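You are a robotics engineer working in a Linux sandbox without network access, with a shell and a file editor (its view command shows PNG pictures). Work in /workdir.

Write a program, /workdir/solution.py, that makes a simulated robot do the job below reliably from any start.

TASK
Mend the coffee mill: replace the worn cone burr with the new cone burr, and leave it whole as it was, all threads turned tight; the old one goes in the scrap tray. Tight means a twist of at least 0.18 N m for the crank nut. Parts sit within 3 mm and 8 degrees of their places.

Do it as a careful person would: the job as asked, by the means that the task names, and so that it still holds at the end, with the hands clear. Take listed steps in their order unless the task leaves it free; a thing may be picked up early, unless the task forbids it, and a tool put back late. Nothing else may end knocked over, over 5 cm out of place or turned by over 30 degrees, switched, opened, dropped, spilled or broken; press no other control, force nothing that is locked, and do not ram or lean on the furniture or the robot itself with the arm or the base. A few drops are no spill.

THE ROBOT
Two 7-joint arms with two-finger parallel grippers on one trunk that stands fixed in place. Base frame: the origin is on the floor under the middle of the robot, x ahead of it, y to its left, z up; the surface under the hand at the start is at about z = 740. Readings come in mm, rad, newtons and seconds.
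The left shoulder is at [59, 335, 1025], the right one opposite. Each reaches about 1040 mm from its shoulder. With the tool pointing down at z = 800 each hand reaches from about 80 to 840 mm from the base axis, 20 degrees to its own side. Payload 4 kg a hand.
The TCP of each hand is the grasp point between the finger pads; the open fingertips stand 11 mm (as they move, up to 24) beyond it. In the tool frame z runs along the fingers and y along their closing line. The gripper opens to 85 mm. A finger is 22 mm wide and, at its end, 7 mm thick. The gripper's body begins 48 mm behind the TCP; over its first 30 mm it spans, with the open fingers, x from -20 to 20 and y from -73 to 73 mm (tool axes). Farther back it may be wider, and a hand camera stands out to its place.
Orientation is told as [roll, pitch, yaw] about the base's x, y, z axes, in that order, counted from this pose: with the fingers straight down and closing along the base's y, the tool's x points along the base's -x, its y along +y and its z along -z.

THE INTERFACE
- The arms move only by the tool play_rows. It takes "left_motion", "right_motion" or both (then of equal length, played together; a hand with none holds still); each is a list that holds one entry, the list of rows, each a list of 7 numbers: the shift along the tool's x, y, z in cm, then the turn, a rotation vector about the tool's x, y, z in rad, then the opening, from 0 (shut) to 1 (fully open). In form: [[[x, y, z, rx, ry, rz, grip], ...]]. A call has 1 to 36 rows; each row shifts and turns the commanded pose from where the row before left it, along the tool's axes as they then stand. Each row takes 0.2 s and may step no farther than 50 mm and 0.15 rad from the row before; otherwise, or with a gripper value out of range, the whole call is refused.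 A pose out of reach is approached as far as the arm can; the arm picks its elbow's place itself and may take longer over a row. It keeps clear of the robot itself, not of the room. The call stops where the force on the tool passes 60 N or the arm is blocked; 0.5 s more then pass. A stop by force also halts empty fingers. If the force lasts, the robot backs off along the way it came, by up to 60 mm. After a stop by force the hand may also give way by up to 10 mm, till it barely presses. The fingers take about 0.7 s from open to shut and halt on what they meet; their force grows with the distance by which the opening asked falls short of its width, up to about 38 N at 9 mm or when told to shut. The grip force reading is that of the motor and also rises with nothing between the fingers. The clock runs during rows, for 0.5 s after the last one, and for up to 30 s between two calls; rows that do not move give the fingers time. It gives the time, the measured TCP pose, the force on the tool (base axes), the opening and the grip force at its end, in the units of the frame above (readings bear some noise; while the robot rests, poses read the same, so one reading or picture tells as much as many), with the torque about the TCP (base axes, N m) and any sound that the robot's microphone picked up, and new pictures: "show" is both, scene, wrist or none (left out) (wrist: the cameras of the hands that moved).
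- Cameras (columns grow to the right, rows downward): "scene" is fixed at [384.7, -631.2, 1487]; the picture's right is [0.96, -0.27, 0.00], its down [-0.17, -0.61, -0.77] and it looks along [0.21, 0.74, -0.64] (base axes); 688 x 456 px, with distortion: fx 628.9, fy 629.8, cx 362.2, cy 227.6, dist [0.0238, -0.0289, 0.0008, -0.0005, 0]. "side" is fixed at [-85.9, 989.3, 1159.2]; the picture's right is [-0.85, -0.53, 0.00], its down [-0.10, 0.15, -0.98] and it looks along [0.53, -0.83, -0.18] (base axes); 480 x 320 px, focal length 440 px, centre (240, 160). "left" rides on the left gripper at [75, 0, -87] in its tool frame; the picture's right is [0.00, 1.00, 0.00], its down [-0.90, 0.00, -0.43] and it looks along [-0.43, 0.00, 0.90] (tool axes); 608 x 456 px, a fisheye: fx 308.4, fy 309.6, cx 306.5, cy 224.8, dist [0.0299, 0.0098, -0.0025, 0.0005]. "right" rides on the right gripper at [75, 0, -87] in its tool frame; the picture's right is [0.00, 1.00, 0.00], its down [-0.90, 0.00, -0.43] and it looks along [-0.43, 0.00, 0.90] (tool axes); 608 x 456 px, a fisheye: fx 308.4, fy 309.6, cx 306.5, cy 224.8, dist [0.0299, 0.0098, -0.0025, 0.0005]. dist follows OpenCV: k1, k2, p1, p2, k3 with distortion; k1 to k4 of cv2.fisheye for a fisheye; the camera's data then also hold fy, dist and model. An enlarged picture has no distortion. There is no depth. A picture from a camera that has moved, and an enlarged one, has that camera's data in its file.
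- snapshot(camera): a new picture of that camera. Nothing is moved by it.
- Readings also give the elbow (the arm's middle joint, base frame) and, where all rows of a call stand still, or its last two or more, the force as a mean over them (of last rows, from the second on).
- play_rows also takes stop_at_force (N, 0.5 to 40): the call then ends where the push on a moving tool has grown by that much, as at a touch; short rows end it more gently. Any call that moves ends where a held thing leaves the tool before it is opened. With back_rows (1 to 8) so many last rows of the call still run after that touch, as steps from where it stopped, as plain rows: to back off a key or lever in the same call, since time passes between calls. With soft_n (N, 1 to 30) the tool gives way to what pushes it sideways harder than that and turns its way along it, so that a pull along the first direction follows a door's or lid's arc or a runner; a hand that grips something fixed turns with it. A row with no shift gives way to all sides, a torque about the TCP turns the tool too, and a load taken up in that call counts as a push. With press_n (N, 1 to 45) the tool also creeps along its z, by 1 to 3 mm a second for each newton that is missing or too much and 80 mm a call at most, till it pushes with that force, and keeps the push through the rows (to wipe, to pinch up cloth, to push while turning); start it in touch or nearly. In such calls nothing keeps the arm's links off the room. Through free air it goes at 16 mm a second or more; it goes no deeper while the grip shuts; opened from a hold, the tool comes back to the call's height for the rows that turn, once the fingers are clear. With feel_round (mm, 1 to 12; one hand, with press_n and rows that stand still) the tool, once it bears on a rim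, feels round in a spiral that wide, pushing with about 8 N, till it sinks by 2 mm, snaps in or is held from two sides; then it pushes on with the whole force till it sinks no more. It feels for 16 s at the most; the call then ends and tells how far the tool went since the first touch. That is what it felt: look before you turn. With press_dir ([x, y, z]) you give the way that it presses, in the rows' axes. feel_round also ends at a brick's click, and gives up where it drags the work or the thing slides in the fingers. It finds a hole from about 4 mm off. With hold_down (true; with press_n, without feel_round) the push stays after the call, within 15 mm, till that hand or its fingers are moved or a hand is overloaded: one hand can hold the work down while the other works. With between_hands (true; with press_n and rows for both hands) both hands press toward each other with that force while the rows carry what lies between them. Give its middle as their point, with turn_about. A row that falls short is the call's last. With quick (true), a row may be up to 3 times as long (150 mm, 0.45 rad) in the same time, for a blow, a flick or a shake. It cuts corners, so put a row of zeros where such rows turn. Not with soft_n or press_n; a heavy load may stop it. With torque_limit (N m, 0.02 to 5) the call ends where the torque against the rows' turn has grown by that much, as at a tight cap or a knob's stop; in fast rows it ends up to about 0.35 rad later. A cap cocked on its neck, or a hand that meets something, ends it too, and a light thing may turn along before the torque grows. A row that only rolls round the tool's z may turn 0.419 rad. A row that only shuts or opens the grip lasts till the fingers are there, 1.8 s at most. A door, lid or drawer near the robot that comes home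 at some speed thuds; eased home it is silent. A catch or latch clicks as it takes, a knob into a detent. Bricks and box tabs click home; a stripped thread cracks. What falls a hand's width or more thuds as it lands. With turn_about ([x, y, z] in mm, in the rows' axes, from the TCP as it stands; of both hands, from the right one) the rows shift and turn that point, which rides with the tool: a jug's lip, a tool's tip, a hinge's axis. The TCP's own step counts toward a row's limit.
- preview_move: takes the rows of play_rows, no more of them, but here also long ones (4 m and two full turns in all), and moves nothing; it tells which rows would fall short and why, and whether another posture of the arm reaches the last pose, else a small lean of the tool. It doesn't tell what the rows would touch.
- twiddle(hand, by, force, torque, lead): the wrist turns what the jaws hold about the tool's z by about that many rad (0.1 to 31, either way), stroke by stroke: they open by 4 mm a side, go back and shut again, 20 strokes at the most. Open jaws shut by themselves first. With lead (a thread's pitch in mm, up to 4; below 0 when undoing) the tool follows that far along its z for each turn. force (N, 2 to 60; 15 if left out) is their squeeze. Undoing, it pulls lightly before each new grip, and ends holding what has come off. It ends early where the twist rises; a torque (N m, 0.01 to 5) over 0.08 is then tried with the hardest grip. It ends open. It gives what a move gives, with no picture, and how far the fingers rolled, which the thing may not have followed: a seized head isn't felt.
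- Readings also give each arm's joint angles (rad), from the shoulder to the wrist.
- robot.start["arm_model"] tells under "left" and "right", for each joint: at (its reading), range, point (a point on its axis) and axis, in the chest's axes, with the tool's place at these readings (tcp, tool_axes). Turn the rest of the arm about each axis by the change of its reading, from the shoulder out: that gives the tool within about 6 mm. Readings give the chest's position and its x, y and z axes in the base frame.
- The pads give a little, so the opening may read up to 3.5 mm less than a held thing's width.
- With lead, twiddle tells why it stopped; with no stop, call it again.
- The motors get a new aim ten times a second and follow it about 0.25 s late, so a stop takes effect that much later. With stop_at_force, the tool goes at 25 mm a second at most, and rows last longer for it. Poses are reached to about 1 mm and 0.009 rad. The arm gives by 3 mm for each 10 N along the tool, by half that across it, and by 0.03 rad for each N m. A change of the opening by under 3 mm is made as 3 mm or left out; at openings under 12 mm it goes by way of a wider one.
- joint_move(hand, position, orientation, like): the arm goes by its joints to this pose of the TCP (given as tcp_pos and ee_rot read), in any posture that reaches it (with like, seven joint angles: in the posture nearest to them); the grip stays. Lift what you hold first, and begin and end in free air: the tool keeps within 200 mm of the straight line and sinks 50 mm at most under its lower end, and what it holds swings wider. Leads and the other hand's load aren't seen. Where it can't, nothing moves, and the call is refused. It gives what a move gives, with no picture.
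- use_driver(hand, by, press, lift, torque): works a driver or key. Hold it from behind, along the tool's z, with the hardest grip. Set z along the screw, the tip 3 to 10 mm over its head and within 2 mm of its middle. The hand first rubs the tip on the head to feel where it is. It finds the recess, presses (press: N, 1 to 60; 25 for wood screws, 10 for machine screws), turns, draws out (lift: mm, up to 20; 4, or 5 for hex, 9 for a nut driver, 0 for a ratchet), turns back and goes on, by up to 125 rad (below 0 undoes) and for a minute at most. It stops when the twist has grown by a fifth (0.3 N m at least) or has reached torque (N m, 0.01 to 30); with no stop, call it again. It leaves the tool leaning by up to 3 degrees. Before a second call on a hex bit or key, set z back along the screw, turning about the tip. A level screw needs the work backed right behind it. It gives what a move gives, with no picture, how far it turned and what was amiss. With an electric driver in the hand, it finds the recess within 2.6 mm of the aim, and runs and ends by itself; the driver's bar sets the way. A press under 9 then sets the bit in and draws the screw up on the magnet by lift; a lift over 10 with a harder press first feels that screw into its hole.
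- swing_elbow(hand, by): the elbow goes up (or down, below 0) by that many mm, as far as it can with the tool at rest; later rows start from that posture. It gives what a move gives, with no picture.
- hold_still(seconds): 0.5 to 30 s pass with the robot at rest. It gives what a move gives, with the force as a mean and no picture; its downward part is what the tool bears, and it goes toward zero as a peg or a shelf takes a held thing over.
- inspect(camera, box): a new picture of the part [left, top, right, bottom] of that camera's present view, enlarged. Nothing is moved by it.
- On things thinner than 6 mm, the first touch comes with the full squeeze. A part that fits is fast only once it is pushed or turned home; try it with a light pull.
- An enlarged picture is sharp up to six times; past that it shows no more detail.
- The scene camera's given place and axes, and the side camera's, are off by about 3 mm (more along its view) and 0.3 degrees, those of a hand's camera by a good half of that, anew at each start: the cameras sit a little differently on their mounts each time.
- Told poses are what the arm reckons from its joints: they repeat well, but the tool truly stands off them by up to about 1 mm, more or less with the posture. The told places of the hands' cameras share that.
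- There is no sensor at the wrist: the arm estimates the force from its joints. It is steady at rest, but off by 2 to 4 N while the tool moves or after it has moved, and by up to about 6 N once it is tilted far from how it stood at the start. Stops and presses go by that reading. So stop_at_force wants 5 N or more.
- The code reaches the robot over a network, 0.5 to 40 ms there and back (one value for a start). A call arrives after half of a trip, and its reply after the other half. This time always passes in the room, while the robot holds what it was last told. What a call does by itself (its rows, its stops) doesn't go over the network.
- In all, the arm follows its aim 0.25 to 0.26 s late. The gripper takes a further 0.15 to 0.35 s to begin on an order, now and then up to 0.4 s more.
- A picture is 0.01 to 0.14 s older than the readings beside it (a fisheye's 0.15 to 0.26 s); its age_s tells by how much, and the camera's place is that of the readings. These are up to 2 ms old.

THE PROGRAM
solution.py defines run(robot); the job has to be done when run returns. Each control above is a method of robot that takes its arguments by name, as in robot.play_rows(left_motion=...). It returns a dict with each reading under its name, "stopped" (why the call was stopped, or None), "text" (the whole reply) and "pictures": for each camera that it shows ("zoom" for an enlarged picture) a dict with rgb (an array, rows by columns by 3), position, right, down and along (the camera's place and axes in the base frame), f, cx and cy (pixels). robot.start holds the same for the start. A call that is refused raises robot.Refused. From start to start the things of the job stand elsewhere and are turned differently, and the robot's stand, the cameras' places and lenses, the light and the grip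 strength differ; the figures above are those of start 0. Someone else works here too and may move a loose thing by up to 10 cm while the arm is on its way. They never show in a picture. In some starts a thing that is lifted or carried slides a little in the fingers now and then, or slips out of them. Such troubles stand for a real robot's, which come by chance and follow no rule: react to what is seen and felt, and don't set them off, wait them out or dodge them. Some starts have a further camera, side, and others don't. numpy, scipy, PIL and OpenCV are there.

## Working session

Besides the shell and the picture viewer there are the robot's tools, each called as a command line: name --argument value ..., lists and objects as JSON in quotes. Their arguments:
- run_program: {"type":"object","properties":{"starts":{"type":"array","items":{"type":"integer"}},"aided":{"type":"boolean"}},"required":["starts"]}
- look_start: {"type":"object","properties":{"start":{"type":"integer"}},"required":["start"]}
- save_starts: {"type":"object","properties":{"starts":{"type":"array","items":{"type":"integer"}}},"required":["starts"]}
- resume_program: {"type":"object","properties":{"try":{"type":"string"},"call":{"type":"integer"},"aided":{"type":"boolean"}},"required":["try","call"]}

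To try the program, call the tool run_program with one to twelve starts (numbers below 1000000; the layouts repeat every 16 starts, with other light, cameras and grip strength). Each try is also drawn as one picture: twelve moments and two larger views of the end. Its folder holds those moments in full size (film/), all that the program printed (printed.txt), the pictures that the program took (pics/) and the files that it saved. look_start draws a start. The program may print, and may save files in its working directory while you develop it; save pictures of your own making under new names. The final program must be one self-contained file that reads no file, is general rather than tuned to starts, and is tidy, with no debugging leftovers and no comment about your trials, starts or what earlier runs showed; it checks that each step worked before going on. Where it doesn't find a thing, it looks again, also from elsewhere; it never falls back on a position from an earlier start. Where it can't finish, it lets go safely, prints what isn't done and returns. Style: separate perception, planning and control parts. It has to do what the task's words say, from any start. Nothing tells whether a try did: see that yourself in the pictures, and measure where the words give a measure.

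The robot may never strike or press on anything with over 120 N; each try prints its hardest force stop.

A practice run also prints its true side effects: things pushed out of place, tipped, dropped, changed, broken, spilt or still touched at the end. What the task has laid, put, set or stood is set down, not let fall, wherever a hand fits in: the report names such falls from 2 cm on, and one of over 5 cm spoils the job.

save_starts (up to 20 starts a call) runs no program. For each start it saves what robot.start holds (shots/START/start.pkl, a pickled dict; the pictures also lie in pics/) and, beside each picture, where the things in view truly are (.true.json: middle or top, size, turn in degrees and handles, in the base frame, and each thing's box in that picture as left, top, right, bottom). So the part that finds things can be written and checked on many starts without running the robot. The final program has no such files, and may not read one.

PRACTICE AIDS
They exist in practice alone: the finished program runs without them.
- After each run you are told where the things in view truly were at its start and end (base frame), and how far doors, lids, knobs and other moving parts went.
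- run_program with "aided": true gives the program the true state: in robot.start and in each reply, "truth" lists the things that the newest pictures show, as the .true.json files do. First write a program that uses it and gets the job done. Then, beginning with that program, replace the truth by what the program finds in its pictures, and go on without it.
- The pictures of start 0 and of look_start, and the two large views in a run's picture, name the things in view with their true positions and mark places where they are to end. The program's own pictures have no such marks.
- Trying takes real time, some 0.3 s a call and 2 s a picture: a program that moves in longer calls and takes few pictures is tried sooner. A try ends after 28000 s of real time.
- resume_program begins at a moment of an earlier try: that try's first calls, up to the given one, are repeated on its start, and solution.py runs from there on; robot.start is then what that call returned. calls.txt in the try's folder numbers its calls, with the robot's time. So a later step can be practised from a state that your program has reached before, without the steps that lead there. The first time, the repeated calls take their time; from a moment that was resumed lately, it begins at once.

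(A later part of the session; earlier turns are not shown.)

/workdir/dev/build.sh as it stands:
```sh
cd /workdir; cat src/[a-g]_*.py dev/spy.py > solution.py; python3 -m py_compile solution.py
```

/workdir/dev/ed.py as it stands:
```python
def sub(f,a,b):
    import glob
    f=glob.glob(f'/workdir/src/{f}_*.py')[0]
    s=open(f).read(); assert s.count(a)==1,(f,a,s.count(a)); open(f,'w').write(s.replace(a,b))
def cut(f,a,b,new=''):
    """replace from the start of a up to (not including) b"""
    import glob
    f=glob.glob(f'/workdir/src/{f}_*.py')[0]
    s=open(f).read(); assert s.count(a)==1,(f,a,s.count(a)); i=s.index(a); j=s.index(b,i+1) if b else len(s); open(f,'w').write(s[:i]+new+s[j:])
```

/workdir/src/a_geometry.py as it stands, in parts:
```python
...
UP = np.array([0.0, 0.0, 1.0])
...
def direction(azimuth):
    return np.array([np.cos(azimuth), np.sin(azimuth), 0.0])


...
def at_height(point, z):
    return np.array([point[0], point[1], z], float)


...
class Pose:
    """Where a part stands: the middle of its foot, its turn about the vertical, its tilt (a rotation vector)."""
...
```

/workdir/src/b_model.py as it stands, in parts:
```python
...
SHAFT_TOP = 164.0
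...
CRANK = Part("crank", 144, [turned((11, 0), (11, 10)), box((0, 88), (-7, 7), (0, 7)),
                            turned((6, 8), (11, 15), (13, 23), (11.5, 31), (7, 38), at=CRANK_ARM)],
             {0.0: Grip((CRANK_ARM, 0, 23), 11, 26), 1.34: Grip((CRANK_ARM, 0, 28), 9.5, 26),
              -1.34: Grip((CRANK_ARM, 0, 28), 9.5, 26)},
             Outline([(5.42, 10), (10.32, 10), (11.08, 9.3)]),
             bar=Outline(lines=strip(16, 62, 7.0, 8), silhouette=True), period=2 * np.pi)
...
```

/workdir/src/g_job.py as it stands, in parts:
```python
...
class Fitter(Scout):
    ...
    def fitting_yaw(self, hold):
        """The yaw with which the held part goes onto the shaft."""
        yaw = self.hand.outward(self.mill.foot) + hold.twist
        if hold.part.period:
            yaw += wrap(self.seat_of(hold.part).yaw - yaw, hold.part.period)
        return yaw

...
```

run_program --starts '[55,59,38,46,56,57]' --aided true

```text
start 55: the program ran to its end; ended at 1223 s after 579 calls; force stops 0; side effects: none; picture: runs/047_start55/film.png
truly, at the start (base frame, mm): coffee mill middle [657.0, -6.0, 822.0], turned -82.0 degrees; cone burr middle [480.0, -37.0, 760.0], turned -96.0 degrees; ring burr middle [657.0, -6.0, 820.0], turned -82.0 degrees; mill hopper middle [657.0, -6.0, 855.0], turned -82.0 degrees; mill crank middle [663.0, -48.0, 903.0], turned -82.0 degrees; crank nut middle [657.0, -6.0, 903.0], turned -82.0 degrees; worn cone burr middle [657.0, -6.0, 826.0], turned -82.0 degrees; scrap tray top [516.0, 104.0, 744.0], turned -90.0 degrees; valve needle middle [611.0, 281.0, 798.0], turned -90.0 degrees; scrap tray middle [516.0, 104.0, 750.0], turned -90.0 degrees; upper post middle [611.0, 328.0, 811.0],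 turned -90.0 degrees; piston seal middle [531.0, -171.0, 744.0], turned -90.0 degrees; tower shelf middle [421.0, 374.0, 760.0], turned -90.0 degrees; dome nut middle [341.0, 334.0, 749.0], turned -90.0 degrees; piston seal middle [531.0, -256.0, 744.0], turned -90.0 degrees; upper post middle [611.0, 374.0, 811.0], turned -90.0 degrees
truly, at the end (base frame, mm): coffee mill middle [657.0, -6.0, 822.0], turned -82.0 degrees; cone burr middle [658.0, -6.0, 826.0], turned -103.0 degrees; ring burr middle [657.0, -6.0, 820.0], turned -74.0 degrees; mill hopper middle [658.0, -6.0, 855.0], turned -82.0 degrees; mill crank middle [362.0, 80.0, 759.0], turned -44.0 degrees; crank nut middle [446.0, -101.0, 749.0], turned -71.0 degrees; worn cone burr middle [519.0, 106.0, 764.0], turned -68.0 degrees; scrap tray top [516.0, 104.0, 744.0], turned -90.0 degrees; scrap tray middle [516.0, 104.0, 750.0], turned -90.0 degrees; piston seal middle [531.0, -171.0, 744.0], turned -90.0 degrees; lower post middle [611.0, 466.0, 818.0], turned -90.0 degrees; lower post middle [611.0, 420.0, 818.0], turned -90.0 degrees; spacer ring middle [621.0, -171.0, 744.0], turned -90.0 degrees; tower shelf middle [421.0, 374.0, 760.0], turned -90.0 degrees; dome nut middle [341.0, 414.0, 749.0], turned -90.0 degrees; upper post middle [611.0, 374.0, 811.0], turned -90.0 degrees
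Gave up: done.
Not done: the crank is not fitted properly; the crank nut is not fitted properly.

start 59: the program ran to its end; ended at 1105 s after 490 calls; force stops 0; side effects: none; picture: runs/047_start59/film.png
truly, at the start (base frame, mm): coffee mill middle [703.0, -85.0, 822.0], turned -103.0 degrees; cone burr middle [567.0, 59.0, 760.0], turned -5.0 degrees; ring burr middle [703.0, -85.0, 820.0], turned -103.0 degrees; mill hopper middle [703.0, -85.0, 855.0], turned -103.0 degrees; mill crank middle [693.0, -126.0, 903.0], turned -103.0 degrees; crank nut middle [703.0, -85.0, 903.0], turned -103.0 degrees; worn cone burr middle [703.0, -85.0, 826.0], turned -103.0 degrees; scrap tray top [528.0, -76.0, 744.0], turned -69.0 degrees; dome nut middle [391.0, 284.0, 749.0], turned -90.0 degrees; piston seal middle [581.0, -221.0, 744.0], turned -90.0 degrees
truly, at the end (base frame, mm): coffee mill middle [703.0, -85.0, 822.0], turned -103.0 degrees; cone burr middle [703.0, -85.0, 826.0], turned -22.0 degrees; ring burr middle [702.0, -85.0, 820.0], turned -103.0 degrees; mill hopper middle [703.0, -85.0, 855.0], turned -104.0 degrees; mill crank middle [590.0, 69.0, 759.0], turned -55.0 degrees; crank nut middle [492.0, 33.0, 749.0], turned 63.0 degrees; worn cone burr middle [527.0, -72.0, 764.0], turned -94.0 degrees; scrap tray top [528.0, -76.0, 744.0], turned -69.0 degrees; scrap tray middle [528.0, -76.0, 750.0], turned -69.0 degrees; valve needle middle [661.0, 231.0, 798.0], turned -90.0 degrees; piston seal middle [581.0, -221.0, 744.0], turned -90.0 degrees; dome nut middle [391.0, 364.0, 749.0], turned -90.0 degrees; lower post middle [661.0, 416.0, 818.0], turned -90.0 degrees; tower base middle [586.0, 584.0,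 761.0], turned -90.0 degrees; tower shelf middle [471.0, 324.0, 760.0], turned -90.0 degrees; lower post middle [661.0, 370.0, 818.0], turned -90.0 degrees
Gave up: done.
Not done: the crank is not fitted properly; the crank nut is not fitted properly.

start 38: the program ran to its end; ended at 1071 s after 480 calls; force stops 0; side effects: none; picture: runs/047_start38/film.png
truly, at the start (base frame, mm): coffee mill middle [676.0, 18.0, 822.0], turned -86.0 degrees; cone burr middle [444.0, -35.0, 760.0], turned -92.0 degrees; ring burr middle [676.0, 18.0, 820.0], turned -86.0 degrees; mill hopper middle [676.0, 18.0, 855.0], turned -86.0 degrees; mill crank middle [679.0, -24.0, 903.0], turned -86.0 degrees; crank nut middle [676.0, 18.0, 903.0], turned -86.0 degrees; worn cone burr middle [676.0, 18.0, 826.0], turned -86.0 degrees; scrap tray top [516.0, 54.0, 744.0], turned -90.0 degrees; valve needle middle [611.0, 231.0, 798.0], turned -90.0 degrees; piston seal middle [531.0, -221.0, 744.0], turned -90.0 degrees; tower shelf middle [421.0, 324.0, 760.0], turned -90.0 degrees; upper post middle [611.0, 278.0, 811.0], turned -90.0 degrees; dome nut middle [341.0, 284.0, 749.0], turned -90.0 degrees; tower shelf middle [511.0, 324.0, 760.0], turned -90.0 degrees; upper post middle [611.0, 324.0, 811.0], turned -90.0 degrees; shelf rest middle [466.0, 324.0, 747.0], turned -90.0 degrees
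truly, at the end (base frame, mm): coffee mill middle [676.0, 18.0, 822.0], turned -86.0 degrees; cone burr middle [676.0, 18.0, 826.0], turned -76.0 degrees; ring burr middle [676.0, 18.0, 820.0], turned -82.0 degrees; mill hopper middle [676.0, 17.0, 855.0], turned -84.0 degrees; mill crank middle [364.0, 58.0, 759.0], turned -32.0 degrees; crank nut middle [530.0, -76.0, 749.0], turned -102.0 degrees; worn cone burr middle [517.0, 57.0, 764.0], turned -94.0 degrees; scrap tray top [516.0, 54.0, 744.0], turned -90.0 degrees; scrap tray middle [516.0, 54.0, 750.0], turned -90.0 degrees; valve needle middle [611.0, 231.0, 798.0], turned -90.0 degrees; lower post middle [611.0, 416.0, 818.0], turned -90.0 degrees; tower base middle [536.0, 584.0, 761.0], turned -90.0 degrees; piston seal middle [531.0, -221.0, 744.0], turned -90.0 degrees; lower post middle [611.0, 370.0, 818.0], turned -90.0 degrees; upper post middle [611.0, 278.0, 811.0], turned -90.0 degrees; tower shelf middle [421.0, 324.0, 760.0], turned -90.0 degrees
Gave up: done.
Not done: the crank is not fitted properly; the crank nut is not fitted properly.

start 46: the program ran to its end; ended at 992 s after 464 calls; force stops 0; side effects: none; picture: runs/047_start46/film.png
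truly, at the start (base frame, mm): coffee mill middle [660.0, -12.0, 822.0], turned -88.0 degrees; cone burr middle [620.0, 139.0, 760.0], turned -170.0 degrees; ring burr middle [660.0, -12.0, 820.0], turned -88.0 degrees; mill hopper middle [660.0, -12.0, 855.0], turned -88.0 degrees; mill crank middle [662.0, -54.0, 903.0], turned -88.0 degrees; crank nut middle [660.0, -12.0, 903.0], turned -88.0 degrees; worn cone burr middle [660.0, -12.0, 826.0], turned -88.0 degrees; scrap tray top [502.0, -5.0, 744.0], turned -40.0 degrees; valve needle middle [611.0, 281.0, 798.0], turned -90.0 degrees; upper post middle [611.0, 328.0, 811.0], turned -90.0 degrees; tower shelf middle [421.0, 374.0, 760.0], turned -90.0 degrees; dome nut middle [341.0, 334.0, 749.0], turned -90.0 degrees; upper post middle [611.0, 374.0, 811.0], turned -90.0 degrees; piston seal middle [531.0, -171.0, 744.0], turned -90.0 degrees; tower shelf middle [511.0, 374.0, 760.0], turned -90.0 degrees; piston seal middle [531.0, -256.0, 744.0], turned -90.0 degrees
truly, at the end (base frame, mm): coffee mill middle [660.0, -12.0, 822.0], turned -88.0 degrees; cone burr middle [661.0, -12.0, 826.0], turned -177.0 degrees; ring burr middle [660.0, -11.0, 820.0], turned -92.0 degrees; mill hopper middle [660.0, -11.0, 855.0], turned -87.0 degrees; mill crank middle [410.0, -137.0, 759.0], turned -21.0 degrees; crank nut middle [554.0, 102.0, 749.0], turned -70.0 degrees; worn cone burr middle [504.0, -3.0, 764.0], turned -77.0 degrees; scrap tray top [502.0, -5.0, 744.0], turned -40.0 degrees; scrap tray middle [502.0, -5.0, 750.0], turned -40.0 degrees; piston seal middle [531.0, -171.0, 744.0], turned -90.0 degrees; lower post middle [611.0, 466.0, 818.0], turned -90.0 degrees; lower post middle [611.0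, 420.0, 818.0], turned -90.0 degrees; spacer ring middle [621.0, -171.0, 744.0], turned -90.0 degrees; tower shelf middle [421.0, 374.0, 760.0], turned -90.0 degrees; dome nut middle [341.0, 414.0, 749.0], turned -90.0 degrees; upper post middle [611.0, 374.0, 811.0], turned -90.0 degrees
Gave up: done.
Not done: the crank is not fitted properly; the crank nut is not fitted properly.

start 56: the program ran to its end; ended at 729 s after 273 calls; force stops 0; side effects: none; picture: runs/047_start56/film.png
truly, at the start (base frame, mm): coffee mill middle [652.0, 83.0, 822.0], turned -94.0 degrees; cone burr middle [446.0, -40.0, 760.0], turned -13.0 degrees; ring burr middle [652.0, 83.0, 820.0], turned -94.0 degrees; mill hopper middle [652.0, 83.0, 855.0], turned -94.0 degrees; mill crank middle [648.0, 41.0, 903.0], turned -94.0 degrees; crank nut middle [652.0, 83.0, 903.0], turned -94.0 degrees; worn cone burr middle [652.0, 83.0, 826.0], turned -94.0 degrees; scrap tray top [516.0, 104.0, 744.0], turned -90.0 degrees; piston seal middle [531.0, -171.0, 744.0], turned -90.0 degrees; spacer ring middle [621.0, -171.0, 744.0], turned -90.0 degrees; piston seal middle [531.0, -256.0, 744.0], turned -90.0 degrees; scrap tray middle [516.0, 104.0, 750.0], turned -90.0 degrees; piston middle [716.0, -171.0, 804.0], turned -90.0 degrees; piston collar middle [621.0, -256.0, 748.0], turned -90.0 degrees; valve needle middle [611.0, 281.0, 798.0], turned -90.0 degrees; upper post middle [611.0, 328.0, 811.0], turned -90.0 degrees
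truly, at the end (base frame, mm): coffee mill middle [652.0, 83.0, 822.0], turned -94.0 degrees; cone burr middle [652.0, 83.0, 826.0], turned 1.0 degrees; ring burr middle [652.0, 82.0, 820.0], turned -97.0 degrees; mill hopper middle [652.0, 83.0, 855.0], turned -95.0 degrees; mill crank middle [374.0, -146.0, 753.0], turned 33.0 degrees; crank nut middle [554.0, -40.0, 749.0], turned -109.0 degrees; worn cone burr middle [519.0, 105.0, 764.0], turned -96.0 degrees; scrap tray top [516.0, 104.0, 744.0], turned -90.0 degrees; scrap tray middle [516.0, 104.0, 750.0], turned -90.0 degrees; piston seal middle [531.0, -171.0, 744.0], turned -90.0 degrees; spacer ring middle [621.0, -171.0, 744.0], turned -90.0 degrees; valve needle middle [611.0, 281.0, 798.0], turned -90.0 degrees; spare group head middle [606.0, -436.0, 819.0], turned -90.0 degrees; piston middle [716.0, -171.0, 804.0], turned -90.0 degrees; piston seal middle [531.0, -256.0, 744.0], turned -90.0 degrees; piston collar middle [621.0, -256.0, 748.0], turned -90.0 degrees
Gave up: lost.
Not done: the crank is not fitted properly; the crank nut is not fitted properly.

start 57: the program ran to its end; ended at 950 s after 449 calls; force stops 0; side effects: none; picture: runs/047_start57/film.png
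truly, at the start (base frame, mm): coffee mill middle [686.0, 19.0, 822.0], turned -91.0 degrees; cone burr middle [481.0, 177.0, 760.0], turned 88.0 degrees; ring burr middle [686.0, 19.0, 820.0], turned -91.0 degrees; mill hopper middle [686.0, 19.0, 855.0], turned -91.0 degrees; mill crank middle [685.0, -23.0, 903.0], turned -91.0 degrees; crank nut middle [686.0, 19.0, 903.0], turned -91.0 degrees; worn cone burr middle [686.0, 19.0, 826.0], turned -91.0 degrees; scrap tray top [554.0, 90.0, 744.0], turned 95.0 degrees; piston seal middle [531.0, -121.0, 744.0], turned -90.0 degrees; piston seal middle [531.0, -206.0, 744.0], turned -90.0 degrees; spacer ring middle [621.0, -121.0, 744.0], turned -90.0 degrees; piston collar middle [621.0, -206.0, 748.0], turned -90.0 degrees; piston middle [716.0, -121.0, 804.0], turned -90.0 degrees; valve needle middle [611.0, 331.0, 798.0], turned -90.0 degrees; scrap tray middle [554.0, 90.0, 750.0], turned 95.0 degrees; cylinder liner middle [716.0, -211.0, 772.0], turned -90.0 degrees
truly, at the end (base frame, mm): coffee mill middle [686.0, 19.0, 822.0], turned -91.0 degrees; cone burr middle [685.0, 19.0, 826.0], turned 41.0 degrees; ring burr middle [685.0, 19.0, 820.0], turned -91.0 degrees; mill hopper middle [686.0, 18.0, 855.0], turned -91.0 degrees; mill crank middle [410.0, -114.0, 759.0], turned -18.0 degrees; crank nut middle [555.0, -16.0, 749.0], turned -93.0 degrees; worn cone burr middle [555.0, 88.0, 764.0], turned -92.0 degrees; scrap tray top [554.0, 90.0, 744.0], turned 95.0 degrees; scrap tray middle [554.0, 90.0, 750.0], turned 95.0 degrees; piston seal middle [531.0, -121.0, 744.0], turned -90.0 degrees; lower post middle [611.0, 516.0, 818.0], turned -90.0 degrees; spacer ring middle [621.0, -121.0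, 744.0], turned -90.0 degrees; lower post middle [611.0, 470.0, 818.0], turned -90.0 degrees; tower shelf middle [421.0, 424.0, 760.0], turned -90.0 degrees; piston seal middle [531.0, -206.0, 744.0], turned -90.0 degrees; upper post middle [611.0, 424.0, 811.0], turned -90.0 degrees
Setback with the hopper: the hopper is not where it was.
Gave up: done.
Not done: the crank is not fitted properly; the crank nut is not fitted properly.
```

```bash
cd /workdir; for s in 55 59 38 46 56 57; do echo == $s; grep TRIAL runs/047_start$s/log.txt | cut -d' ' -f4- | cut -c1-90; done
```

```text
== 55
right [0.00 0.00] [0.23 0.03] [1.66 -2.33] 13.75 
right [0.00 0.80] the crank has shifted in the fingers 
right [0.00 -0.80] [-0.15 -0.54] [0.01 -1.13] 1.66 
right [0.80 0.00] [0.56 0.08] [1.64 -1.83] 5.90 
right [-0.80 0.00] [-0.92 0.15] [0.01 -0.78] 2.02 
right [0.00 1.60] [-0.08 1.46] [1.58 0.68] 22.40 
right [0.00 -1.60] [-0.26 -1.60] [0.57 -1.05] 1.43 
right [1.60 0.00] [1.30 -0.05] [1.50 -0.56] 1.77 
right [-1.60 0.00] [-1.54 -0.02] [-0.44 -0.83] 1.03 
== 59
right [0.00 0.00] [-0.14 0.07] [-0.60 -0.28] 0.82 
right [0.00 0.80] [-0.14 0.40] [-0.08 0.13] 0.96 
right [0.00 -0.80] [0.11 -0.68] [0.18 -0.95] 1.13 
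right [0.80 0.00] [0.61 -0.17] [0.81 -0.49] 1.98 
right [-0.80 0.00] [-0.98 -0.19] [0.05 -0.26] 0.80 
right [0.00 1.60] the crank has shifted in the fingers 
right [0.00 -1.60] [0.03 -1.68] [-0.77 -1.38] 7.64 
right [1.60 0.00] [1.69 0.34] [1.19 -0.44] 1.55 
right [-1.60 0.00] [-1.32 -0.06] [-1.25 -0.27] 0.69 
== 38
right [0.00 0.00] the crank is not where it was 
right [0.00 0.80] [0.01 0.91] [0.75 -0.87] 3.26 
right [0.00 -0.80] [-0.38 -0.69] [0.15 -0.83] 0.37 
right [0.80 0.00] [0.45 -0.05] [0.61 -0.05] 0.38 
right [-0.80 0.00] [-1.22 -0.04] [-0.80 -0.10] 0.17 
right [0.00 1.60] [-0.14 1.52] [1.73 -1.14] 11.10 
right [0.00 -1.60] [-0.22 -1.30] [0.15 -1.04] 0.86 
right [1.60 0.00] [1.67 -0.12] [1.52 0.18] 1.00 
right [-1.60 0.00] [-1.39 -0.30] [-1.03 -0.59] 0.92 
== 46
right [0.00 0.00] [-0.32 -0.03] [-0.07 -0.09] 0.79 
right [0.00 0.80] [0.16 0.64] [0.99 -1.46] 11.65 
right [0.00 -0.80] [-0.04 -1.04] [0.38 -0.76] 0.39 
right [0.80 0.00] [1.00 0.15] [0.78 -0.06] 0.86 
right [-0.80 0.00] [-1.02 0.01] [-0.84 -0.47] 0.58 
right [0.00 1.60] [-0.03 1.36] [1.72 -1.26] 11.81 
right [0.00 -1.60] [0.07 -1.64] [-0.19 -1.01] 0.15 
right [1.60 0.00] [1.96 0.08] [1.22 -0.60] 1.27 
right [-1.60 0.00] [-1.26 -0.04] [-0.74 -0.32] 1.25 
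== 56
left [0.00 0.00] a part slipped out of the fingers 
== 57
right [0.00 0.00] [-0.31 -0.18] [0.50 -0.15] -0.10 
right [0.00 0.80] [0.41 0.87] [0.10 0.39] -0.21 
right [0.00 -0.80] [0.34 -0.96] [0.39 -0.55] -0.09 
right [0.80 0.00] [0.62 -0.23] [0.68 0.17] 0.63 
right [-0.80 0.00] [-0.53 -0.10] [-0.38 -0.13] -0.02 
right [0.00 1.60] [-0.38 1.42] [0.50 0.63] 0.18 
right [0.00 -1.60] [0.21 -1.86] [-0.66 -0.42] 1.26 
right [1.60 0.00] [1.89 -0.40] [1.39 -0.24] 0.42 
right [-1.60 0.00] [-1.53 0.23] [-0.90 -0.09] 0.15 
```

```bash
cd /workdir/dev; cat > polish6.py <<'EOF'
from ed import sub,cut
sub('g','''        scatter = at_height(self.chance.normal(0, 0.25 * min(self.attempts[part], 3), 2), 0.0)
        pose = Pose(self.mill.foot + scatter + UP * (SHAFT_TOP + 3), self.fitting_yaw(hold))
''','''        aside = at_height(self.chance.normal(0, 0.25 * min(self.attempts[part], 3), 2), 0.0)
        if part is CRANK:
            aside += direction(yaw) * self.CRANK_SLACK
        pose = Pose(self.mill.foot + aside + UP * (SHAFT_TOP + 3), self.fitting_yaw(hold))
''')
sub('g','''    SNUG, TIGHT''','''    CRANK_SLACK = 0.8  # toward its knob: a hub that rubs the shaft on the knob's side wedges itself
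    SNUG, TIGHT''')
EOF
python3 polish6.py; cd ..; sh dev/build.sh; cp -r src old/src_048
```

```text
(no output)
```

run_program --starts '[55,46,38,26,22,59,63,64]' --aided true

```text
start 55: the program ran to its end; ended at 1202 s after 378 calls; force stops 0; side effects: none; picture: runs/048_start55/film.png
truly, at the start (base frame, mm): coffee mill middle [657.0, -6.0, 822.0], turned -82.0 degrees; cone burr middle [480.0, -37.0, 760.0], turned -96.0 degrees; ring burr middle [657.0, -6.0, 820.0], turned -82.0 degrees; mill hopper middle [657.0, -6.0, 855.0], turned -82.0 degrees; mill crank middle [663.0, -48.0, 903.0], turned -82.0 degrees; crank nut middle [657.0, -6.0, 903.0], turned -82.0 degrees; worn cone burr middle [657.0, -6.0, 826.0], turned -82.0 degrees; scrap tray top [516.0, 104.0, 744.0], turned -90.0 degrees; valve needle middle [611.0, 281.0, 798.0], turned -90.0 degrees; scrap tray middle [516.0, 104.0, 750.0], turned -90.0 degrees; upper post middle [611.0, 328.0, 811.0], turned -90.0 degrees; piston seal middle [531.0, -171.0, 744.0], turned -90.0 degrees; tower shelf middle [421.0, 374.0, 760.0], turned -90.0 degrees; dome nut middle [341.0, 334.0, 749.0], turned -90.0 degrees; piston seal middle [531.0, -256.0, 744.0], turned -90.0 degrees; upper post middle [611.0, 374.0, 811.0], turned -90.0 degrees
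truly, at the end (base frame, mm): coffee mill middle [657.0, -6.0, 822.0], turned -82.0 degrees; cone burr middle [658.0, -6.0, 826.0], turned -63.0 degrees; ring burr middle [658.0, -6.0, 820.0], turned -81.0 degrees; mill hopper middle [657.0, -5.0, 855.0], turned -80.0 degrees; mill crank middle [663.0, -47.0, 903.0], turned -83.0 degrees; crank nut middle [657.0, -6.0, 903.0], turned -95.0 degrees; worn cone burr middle [518.0, 105.0, 764.0], turned -68.0 degrees; scrap tray top [516.0, 104.0, 744.0], turned -90.0 degrees; scrap tray middle [516.0, 104.0, 750.0], turned -90.0 degrees; piston seal middle [531.0, -171.0, 744.0], turned -90.0 degrees; lower post middle [611.0, 466.0, 818.0], turned -90.0 degrees; lower post middle [611.0, 420.0, 818.0], turned -90.0 degrees; spacer ring middle [621.0, -171.0, 744.0], turned -90.0 degrees; tower shelf middle [421.0, 374.0, 760.0], turned -90.0 degrees; dome nut middle [341.0, 414.0, 749.0], turned -90.0 degrees; upper post middle [611.0, 374.0, 811.0], turned -90.0 degrees
Setback with the new cone burr: the new cone burr is not between the fingers.
The mill is mended.

start 46: the program ran to its end; ended at 1102 s after 365 calls; force stops 0; side effects: none; picture: runs/048_start46/film.png
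truly, at the start (base frame, mm): coffee mill middle [660.0, -12.0, 822.0], turned -88.0 degrees; cone burr middle [620.0, 139.0, 760.0], turned -170.0 degrees; ring burr middle [660.0, -12.0, 820.0], turned -88.0 degrees; mill hopper middle [660.0, -12.0, 855.0], turned -88.0 degrees; mill crank middle [662.0, -54.0, 903.0], turned -88.0 degrees; crank nut middle [660.0, -12.0, 903.0], turned -88.0 degrees; worn cone burr middle [660.0, -12.0, 826.0], turned -88.0 degrees; scrap tray top [502.0, -5.0, 744.0], turned -40.0 degrees; valve needle middle [611.0, 281.0, 798.0], turned -90.0 degrees; upper post middle [611.0, 328.0, 811.0], turned -90.0 degrees; tower shelf middle [421.0, 374.0, 760.0], turned -90.0 degrees; dome nut middle [341.0, 334.0, 749.0], turned -90.0 degrees; upper post middle [611.0, 374.0, 811.0], turned -90.0 degrees; piston seal middle [531.0, -171.0, 744.0], turned -90.0 degrees; tower shelf middle [511.0, 374.0, 760.0], turned -90.0 degrees; piston seal middle [531.0, -256.0, 744.0], turned -90.0 degrees
truly, at the end (base frame, mm): coffee mill middle [660.0, -12.0, 822.0], turned -88.0 degrees; cone burr middle [660.0, -11.0, 826.0], turned -176.0 degrees; ring burr middle [661.0, -11.0, 820.0], turned -91.0 degrees; mill hopper middle [661.0, -11.0, 855.0], turned -88.0 degrees; mill crank middle [661.0, -53.0, 903.0], turned -89.0 degrees; crank nut middle [660.0, -12.0, 903.0], turned 58.0 degrees; worn cone burr middle [504.0, -3.0, 764.0], turned -77.0 degrees; scrap tray top [502.0, -5.0, 744.0], turned -40.0 degrees; scrap tray middle [502.0, -5.0, 750.0], turned -40.0 degrees; piston seal middle [531.0, -171.0, 744.0], turned -90.0 degrees; lower post middle [611.0, 466.0, 818.0], turned -90.0 degrees; lower post middle [611.0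, 420.0, 818.0], turned -90.0 degrees; spacer ring middle [621.0, -171.0, 744.0], turned -90.0 degrees; tower shelf middle [421.0, 374.0, 760.0], turned -90.0 degrees; dome nut middle [341.0, 414.0, 749.0], turned -90.0 degrees; upper post middle [611.0, 374.0, 811.0], turned -90.0 degrees
Setback with the hopper: the hopper is not where it was.
The mill is mended.

start 38: the program ran to its end; ended at 1143 s after 370 calls; force stops 0; side effects: none; picture: runs/048_start38/film.png
truly, at the start (base frame, mm): coffee mill middle [676.0, 18.0, 822.0], turned -86.0 degrees; cone burr middle [444.0, -35.0, 760.0], turned -92.0 degrees; ring burr middle [676.0, 18.0, 820.0], turned -86.0 degrees; mill hopper middle [676.0, 18.0, 855.0], turned -86.0 degrees; mill crank middle [679.0, -24.0, 903.0], turned -86.0 degrees; crank nut middle [676.0, 18.0, 903.0], turned -86.0 degrees; worn cone burr middle [676.0, 18.0, 826.0], turned -86.0 degrees; scrap tray top [516.0, 54.0, 744.0], turned -90.0 degrees; valve needle middle [611.0, 231.0, 798.0], turned -90.0 degrees; piston seal middle [531.0, -221.0, 744.0], turned -90.0 degrees; tower shelf middle [421.0, 324.0, 760.0], turned -90.0 degrees; upper post middle [611.0, 278.0, 811.0], turned -90.0 degrees; dome nut middle [341.0, 284.0, 749.0], turned -90.0 degrees; tower shelf middle [511.0, 324.0, 760.0], turned -90.0 degrees; upper post middle [611.0, 324.0, 811.0], turned -90.0 degrees; shelf rest middle [466.0, 324.0, 747.0], turned -90.0 degrees
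truly, at the end (base frame, mm): coffee mill middle [676.0, 18.0, 822.0], turned -86.0 degrees; cone burr middle [676.0, 18.0, 826.0], turned -76.0 degrees; ring burr middle [676.0, 18.0, 820.0], turned -52.0 degrees; mill hopper middle [676.0, 18.0, 855.0], turned -84.0 degrees; mill crank middle [678.0, -24.0, 903.0], turned -87.0 degrees; crank nut middle [676.0, 18.0, 903.0], turned -110.0 degrees; worn cone burr middle [518.0, 54.0, 764.0], turned -93.0 degrees; scrap tray top [516.0, 54.0, 744.0], turned -90.0 degrees; scrap tray middle [516.0, 54.0, 750.0], turned -90.0 degrees; valve needle middle [611.0, 231.0, 798.0], turned -90.0 degrees; piston seal middle [531.0, -221.0, 744.0], turned -90.0 degrees; spare group head middle [606.0, -486.0, 819.0], turned -90.0 degrees; upper post middle [611.0, 278.0, 811.0], turned -90.0 degrees; spacer ring middle [621.0, -221.0, 744.0], turned -90.0 degrees; piston middle [716.0, -221.0, 804.0], turned -90.0 degrees; upper post middle [611.0, 324.0, 811.0], turned -90.0 degrees
Setback with the ring burr: the ring burr is not where it was.
The mill is mended.

start 26: the program ran to its end; ended at 1737 s after 657 calls; force stops 0; side effects: none; picture: runs/048_start26/film.png
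truly, at the start (base frame, mm): coffee mill middle [656.0, 94.0, 822.0], turned -81.0 degrees; cone burr middle [473.0, -7.0, 760.0], turned -89.0 degrees; ring burr middle [656.0, 94.0, 820.0], turned -81.0 degrees; mill hopper middle [656.0, 94.0, 855.0], turned -81.0 degrees; mill crank middle [663.0, 52.0, 903.0], turned -81.0 degrees; crank nut middle [656.0, 94.0, 903.0], turned -81.0 degrees; worn cone burr middle [656.0, 94.0, 826.0], turned -81.0 degrees; scrap tray top [516.0, 104.0, 744.0], turned -90.0 degrees; piston seal middle [531.0, -171.0, 744.0], turned -90.0 degrees; piston seal middle [531.0, -256.0, 744.0], turned -90.0 degrees; valve needle middle [611.0, 281.0, 798.0], turned -90.0 degrees; spacer ring middle [621.0, -171.0, 744.0], turned -90.0 degrees; upper post middle [611.0, 328.0, 811.0], turned -90.0 degrees; scrap tray middle [516.0, 104.0, 750.0], turned -90.0 degrees; tower shelf middle [421.0, 374.0, 760.0], turned -90.0 degrees; dome nut middle [341.0, 334.0, 749.0], turned -90.0 degrees
truly, at the end (base frame, mm): coffee mill middle [656.0, 94.0, 822.0], turned -81.0 degrees; cone burr middle [657.0, 93.0, 826.0], turned -71.0 degrees; ring burr middle [657.0, 93.0, 820.0], turned -86.0 degrees; mill hopper middle [657.0, 94.0, 855.0], turned -81.0 degrees; mill crank middle [662.0, 52.0, 903.0], turned -82.0 degrees; crank nut middle [656.0, 94.0, 903.0], turned 62.0 degrees; worn cone burr middle [518.0, 104.0, 764.0], turned -88.0 degrees; scrap tray top [516.0, 104.0, 744.0], turned -90.0 degrees; scrap tray middle [516.0, 104.0, 750.0], turned -90.0 degrees; piston seal middle [531.0, -171.0, 744.0], turned -90.0 degrees; spacer ring middle [621.0, -171.0, 744.0], turned -90.0 degrees; valve needle middle [611.0, 281.0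, 798.0], turned -90.0 degrees; spare group head middle [606.0, -436.0, 819.0], turned -90.0 degrees; piston middle [716.0, -171.0, 804.0], turned -90.0 degrees; piston seal middle [531.0, -256.0, 744.0], turned -90.0 degrees; piston collar middle [621.0, -256.0, 748.0], turned -90.0 degrees
Setback with the crank nut: a part slipped out of the fingers.
Setback with the crank nut: the nut did not find the shaft.
Setback with the crank nut: the nut did not find the shaft.
Setback with the crank nut: the nut did not find the shaft.
Setback with the crank nut: the nut did not find the shaft.
Setback with the crank nut: the crank nut is not between the fingers.
Setback with the crank nut: a part slipped out of the fingers.
The mill is mended.

start 22: the program ran to its end; ended at 1086 s after 336 calls; force stops 0; side effects: none; picture: runs/048_start22/film.png
truly, at the start (base frame, mm): coffee mill middle [676.0, 18.0, 822.0], turned -86.0 degrees; cone burr middle [444.0, -35.0, 760.0], turned -92.0 degrees; ring burr middle [676.0, 18.0, 820.0], turned -86.0 degrees; mill hopper middle [676.0, 18.0, 855.0], turned -86.0 degrees; mill crank middle [679.0, -24.0, 903.0], turned -86.0 degrees; crank nut middle [676.0, 18.0, 903.0], turned -86.0 degrees; worn cone burr middle [676.0, 18.0, 826.0], turned -86.0 degrees; scrap tray top [516.0, 54.0, 744.0], turned -90.0 degrees; valve needle middle [611.0, 231.0, 798.0], turned -90.0 degrees; upper post middle [611.0, 278.0, 811.0], turned -90.0 degrees; scrap tray middle [516.0, 54.0, 750.0], turned -90.0 degrees; tower shelf middle [421.0, 324.0, 760.0], turned -90.0 degrees; dome nut middle [341.0, 284.0, 749.0], turned -90.0 degrees; tower shelf middle [511.0, 324.0, 760.0], turned -90.0 degrees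; upper post middle [611.0, 324.0, 811.0], turned -90.0 degrees; shelf rest middle [466.0, 324.0, 747.0], turned -90.0 degrees
truly, at the end (base frame, mm): coffee mill middle [676.0, 18.0, 822.0], turned -86.0 degrees; cone burr middle [676.0, 17.0, 826.0], turned -77.0 degrees; ring burr middle [676.0, 17.0, 820.0], turned -81.0 degrees; mill hopper middle [676.0, 17.0, 855.0], turned -85.0 degrees; mill crank middle [678.0, -24.0, 903.0], turned -87.0 degrees; crank nut middle [676.0, 18.0, 903.0], turned -112.0 degrees; worn cone burr middle [519.0, 56.0, 764.0], turned -92.0 degrees; scrap tray top [516.0, 54.0, 744.0], turned -90.0 degrees; scrap tray middle [516.0, 54.0, 750.0], turned -90.0 degrees; valve needle middle [611.0, 231.0, 798.0], turned -90.0 degrees; piston seal middle [531.0, -221.0, 744.0], turned -90.0 degrees; spare group head middle [606.0, -486.0, 819.0], turned -90.0 degrees; upper post middle [611.0, 278.0, 811.0], turned -90.0 degrees; spacer ring middle [621.0, -221.0, 744.0], turned -90.0 degrees; piston middle [716.0, -221.0, 804.0], turned -90.0 degrees; upper post middle [611.0, 324.0, 811.0], turned -90.0 degrees
The mill is mended.

start 59: the program ran to its end; ended at 1080 s after 345 calls; force stops 0; side effects: none; picture: runs/048_start59/film.png
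truly, at the start (base frame, mm): coffee mill middle [703.0, -85.0, 822.0], turned -103.0 degrees; cone burr middle [567.0, 59.0, 760.0], turned -5.0 degrees; ring burr middle [703.0, -85.0, 820.0], turned -103.0 degrees; mill hopper middle [703.0, -85.0, 855.0], turned -103.0 degrees; mill crank middle [693.0, -126.0, 903.0], turned -103.0 degrees; crank nut middle [703.0, -85.0, 903.0], turned -103.0 degrees; worn cone burr middle [703.0, -85.0, 826.0], turned -103.0 degrees; scrap tray top [528.0, -76.0, 744.0], turned -69.0 degrees; dome nut middle [391.0, 284.0, 749.0], turned -90.0 degrees; piston seal middle [581.0, -221.0, 744.0], turned -90.0 degrees
truly, at the end (base frame, mm): coffee mill middle [703.0, -85.0, 822.0], turned -103.0 degrees; cone burr middle [703.0, -85.0, 826.0], turned -3.0 degrees; ring burr middle [703.0, -85.0, 820.0], turned -58.0 degrees; mill hopper middle [703.0, -85.0, 855.0], turned -107.0 degrees; mill crank middle [693.0, -126.0, 903.0], turned -103.0 degrees; crank nut middle [703.0, -85.0, 903.0], turned 172.0 degrees; worn cone burr middle [528.0, -73.0, 764.0], turned -84.0 degrees; scrap tray top [528.0, -75.0, 744.0], turned -70.0 degrees; scrap tray middle [528.0, -75.0, 750.0], turned -70.0 degrees; valve needle middle [661.0, 231.0, 798.0], turned -90.0 degrees; piston seal middle [581.0, -221.0, 744.0], turned -90.0 degrees; dome nut middle [391.0, 364.0, 749.0], turned -90.0 degrees; lower post middle [661.0, 416.0, 818.0], turned -90.0 degrees; tower base middle [586.0, 584.0, 761.0], turned -90.0 degrees; tower shelf middle [471.0, 324.0, 760.0], turned -90.0 degrees; upper post middle [661.0, 278.0, 811.0], turned -90.0 degrees
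Setback with the crank nut: a part slipped out of the fingers.
The mill is mended.

start 63: the program ran to its end; ended at 1428 s after 555 calls; force stops 0; side effects: none; picture: runs/048_start63/film.png
truly, at the start (base frame, mm): coffee mill middle [665.0, -97.0, 822.0], turned -85.0 degrees; cone burr middle [585.0, 74.0, 760.0], turned -50.0 degrees; ring burr middle [665.0, -97.0, 820.0], turned -85.0 degrees; mill hopper middle [665.0, -97.0, 855.0], turned -85.0 degrees; mill crank middle [668.0, -139.0, 903.0], turned -85.0 degrees; crank nut middle [665.0, -97.0, 903.0], turned -85.0 degrees; worn cone burr middle [665.0, -97.0, 826.0], turned -85.0 degrees; scrap tray top [470.0, -23.0, 744.0], turned -96.0 degrees; scrap tray middle [470.0, -23.0, 750.0], turned -96.0 degrees; valve needle middle [611.0, 231.0, 798.0], turned -90.0 degrees; piston seal middle [531.0, -221.0, 744.0], turned -90.0 degrees; piston seal middle [531.0, -306.0, 744.0], turned -90.0 degrees; dome nut middle [341.0, 284.0, 749.0], turned -90.0 degrees
truly, at the end (base frame, mm): coffee mill middle [665.0, -97.0, 822.0], turned -85.0 degrees; cone burr middle [665.0, -97.0, 826.0], turned -67.0 degrees; ring burr middle [665.0, -97.0, 820.0], turned -34.0 degrees; mill hopper middle [665.0, -97.0, 855.0], turned -84.0 degrees; mill crank middle [668.0, -139.0, 903.0], turned -85.0 degrees; crank nut middle [665.0, -97.0, 903.0], turned -102.0 degrees; worn cone burr middle [468.0, -20.0, 764.0], turned -75.0 degrees; scrap tray top [462.0, -22.0, 744.0], turned -96.0 degrees; scrap tray middle [462.0, -22.0, 750.0], turned -96.0 degrees; valve needle middle [611.0, 231.0, 798.0], turned -90.0 degrees; lower post middle [611.0, 416.0, 818.0], turned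 -90.0 degrees; tower base middle [536.0, 584.0, 761.0], turned -90.0 degrees; piston seal middle [531.0, -221.0, 744.0], turned -90.0 degrees; lower post middle [611.0, 370.0, 818.0], turned -90.0 degrees; upper post middle [611.0, 278.0, 811.0], turned -90.0 degrees; tower shelf middle [421.0, 324.0, 760.0], turned -90.0 degrees
Setback with the ring burr: a part slipped out of the fingers.
Setback with the ring burr: a part slipped out of the fingers.
Setback with the crank: the crank is not where it was.
The mill is mended.

start 64: the program ran to its end; ended at 597 s after 218 calls; force stops 0; side effects: none; picture: runs/048_start64/film.png
truly, at the start (base frame, mm): coffee mill middle [678.0, 29.0, 822.0], turned -72.0 degrees; cone burr middle [634.0, -106.0, 760.0], turned 164.0 degrees; ring burr middle [678.0, 29.0, 820.0], turned -72.0 degrees; mill hopper middle [678.0, 29.0, 855.0], turned -72.0 degrees; mill crank middle [691.0, -11.0, 903.0], turned -72.0 degrees; crank nut middle [678.0, 29.0, 903.0], turned -72.0 degrees; worn cone burr middle [678.0, 29.0, 826.0], turned -72.0 degrees; scrap tray top [516.0, 54.0, 744.0], turned -90.0 degrees; piston seal middle [531.0, -221.0, 744.0], turned -90.0 degrees; valve needle middle [611.0, 231.0, 798.0], turned -90.0 degrees; tower shelf middle [421.0, 324.0, 760.0], turned -90.0 degrees; scrap tray middle [516.0, 54.0, 750.0], turned -90.0 degrees; upper post middle [611.0, 278.0, 811.0], turned -90.0 degrees; dome nut middle [341.0, 284.0, 749.0], turned -90.0 degrees; spacer ring middle [621.0, -221.0, 744.0], turned -90.0 degrees; piston seal middle [531.0, -306.0, 744.0], turned -90.0 degrees
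truly, at the end (base frame, mm): coffee mill middle [678.0, 29.0, 822.0], turned -72.0 degrees; cone burr middle [639.0, -80.0, 765.0], turned -173.0 degrees; ring burr middle [555.0, -136.0, 754.0], turned -91.0 degrees; mill hopper middle [423.0, -208.0, 769.0], turned -103.0 degrees; mill crank middle [448.0, -89.0, 759.0], turned -33.0 degrees; crank nut middle [554.0, -52.0, 749.0], turned -79.0 degrees; worn cone burr middle [519.0, 56.0, 764.0], turned -76.0 degrees; scrap tray top [516.0, 54.0, 744.0], turned -90.0 degrees; scrap tray middle [516.0, 54.0, 750.0], turned -90.0 degrees; valve needle middle [611.0, 231.0, 798.0], turned -90.0 degrees; piston seal middle [531.0, -221.0, 744.0], turned -90.0 degrees; spare group head middle [606.0, -486.0, 819.0], turned -90.0 degrees; upper post middle [611.0, 278.0, 811.0], turned -90.0 degrees; spacer ring middle [621.0, -221.0, 744.0], turned -90.0 degrees; piston middle [716.0, -221.0, 804.0], turned -90.0 degrees; upper post middle [611.0, 324.0, 811.0], turned -90.0 degrees
Setback with the new cone burr: a part slipped out of the fingers.
Not done: the new cone burr is not fitted properly; the ring burr is not fitted properly; the hopper is not fitted properly; the crank is not fitted properly; the crank nut is not fitted properly.
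```

```bash
cd /workdir; awk '/STEP new cone burr put_on/{p=1} p' runs/048_start64/log.txt | cut -c1-190 | head -70; tail -60 runs/048_start64/calls.txt | head -30 | tr '\n' ';'
```

```text
169 542s STEP new cone burr put_on  <T 634 -106 z740 y164 t0>
171 543s pick new cone burr -0.35 10.98  <T 634 -106 z740 y164 t0>
174 548s measure new cone burr [633.32 -105.55 738.18] 1.00 1.00 0.97  <T 634 -106 z740 y164 t0>
177 554s grip new cone burr 15.90 33.30 [-0.54 0.47 0.27]  <T 634 -106 z740 y164 t0>
179 557s text heard: thud / stopped in row 4 (left hand): the held thing left the tool; the commanded pose is now the measured one 
179 557s setback new cone burr a part slipped out of the fingers  <T 634 -106 z740 y164 t0>
183 561s mill [678.21 28.54 738.32] 18.27 0.96 0.99  <T 678 29 z740 y-72 t0>
183 561s STEP new cone burr retrieve  <T 639 -80 z738 y-173 t29>
185 562s mill [678.29 28.59 738.24] 18.28 0.96 0.97  <T 678 29 z740 y-72 t0>
186 562s recognise new cone burr [655.40 -16.89 813.29] [667.30 -25.39 813.29] 308.82 103.71 0.47 1.23  <T 639 -80 z738 y-173 t29>
187 562s recognise new cone burr [632.82 51.48 813.29] [626.59 51.48 813.29] 16.04 103.71 0.30 1.59  <T 639 -80 z738 y-173 t29>
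188 562s recognise new cone burr [723.77 5.69 813.29] [721.50 2.86 813.29] 196.52 103.71 0.29 1.46  <T 639 -80 z738 y-173 t29>
189 562s recognise new cone burr [701.19 74.06 813.29] [706.85 78.03 813.29] 20.05 103.71 0.33 1.54  <T 639 -80 z738 y-173 t29>
192 568s recognise new cone burr [648.00 -78.00 738.29] [643.47 -79.13 738.29] 12.03 103.71 0.48 1.13  <T 639 -80 z738 y-173 t29>
192 568s cover new cone burr [0.45]  <T 639 -80 z738 y-173 t29>
195 571s recognise new cone burr [652.00 -76.00 738.29] [644.63 -80.53 738.29] 28.07 103.71 0.51 1.12  <T 639 -80 z738 y-173 t29>
196 571s recognise new cone burr [586.00 -450.00 738.29] [596.77 -463.03 738.29] 92.25 103.71 0.40 1.96  <T 639 -80 z738 y-173 t29>
196 571s cover new cone burr [0.46 0.03]  <T 639 -80 z738 y-173 t29>
199 574s recognise new cone burr [652.00 -74.00 738.29] [640.10 -87.03 738.29] 0.00 0.00 0.41 0.96  <T 639 -80 z738 y-173 t29>
200 574s recognise new cone burr [608.00 -460.00 738.29] [592.70 -446.40 738.29] 328.88 103.71 0.35 2.41  <T 639 -80 z738 y-173 t29>
200 574s cover new cone burr [0.24 0.06]  <T 639 -80 z738 y-173 t29>
203 578s recognise new cone burr [650.00 -98.00 738.29] [643.77 -86.67 738.29] 16.04 103.71 0.54 1.13  <T 639 -80 z738 y-173 t29>
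204 578s recognise new cone burr [586.00 -448.00 738.29] [594.50 -482.57 738.29] 0.00 0.00 0.49 1.74  <T 639 -80 z738 y-173 t29>
204 578s cover new cone burr [0.35 0.00]  <T 639 -80 z738 y-173 t29>
207 583s recognise new cone burr [643.77 -86.67 738.29] [650.57 -73.63 738.29] 12.03 103.71 0.29 1.01  <T 639 -80 z738 y-173 t29>
210 586s mill [678.42 28.82 738.62] 18.26 0.96 0.99  <T 678 29 z740 y-72 t0>
211 586s measure new cone burr [677.59 29.15 782.11] 0.43 0.54 1.11  <T 639 -80 z738 y-173 t29>
211 586s STEP worn cone burr check_tray  <T 519 56 z744 y-76 t0>
213 590s tray [518.00 56.00 738.29] 0.96 2.72 
216 594s recognise worn cone burr [519.09 56.07 742.29] [520.23 57.20 742.29] 0.00 0.00 0.90 1.83  <T 519 56 z744 y-76 t0>
218 597s end 
159 526.0 s play_rows;160 526.0 s inspect;161 528.3 s play_rows;162 530.2 s play_rows;163 534.0 s play_rows;164 535.1 s play_rows;165 536.4 s play_rows;166 536.4 s inspect;167 538.6 s play_rows;168 541.5 s play_rows;169 541.5 s snapshot;170 543.2 s play_rows;171 543.2 s snapshot;172 546.1 s play_rows;173 548.2 s play_rows;174 548.2 s inspect;175 549.6 s play_rows;176 552.5 s play_rows;177 553.6 s play_rows;178 555.9 s play_rows;179 557.1 s play_rows;180 558.2 s play_rows;181 559.7 s play_rows;182 561.0 s play_rows;183 561.0 s inspect;184 562.5 s play_rows;185 562.5 s inspect;186 562.8 s inspect;187 563.3 s inspect;188 563.7 s inspect;
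```

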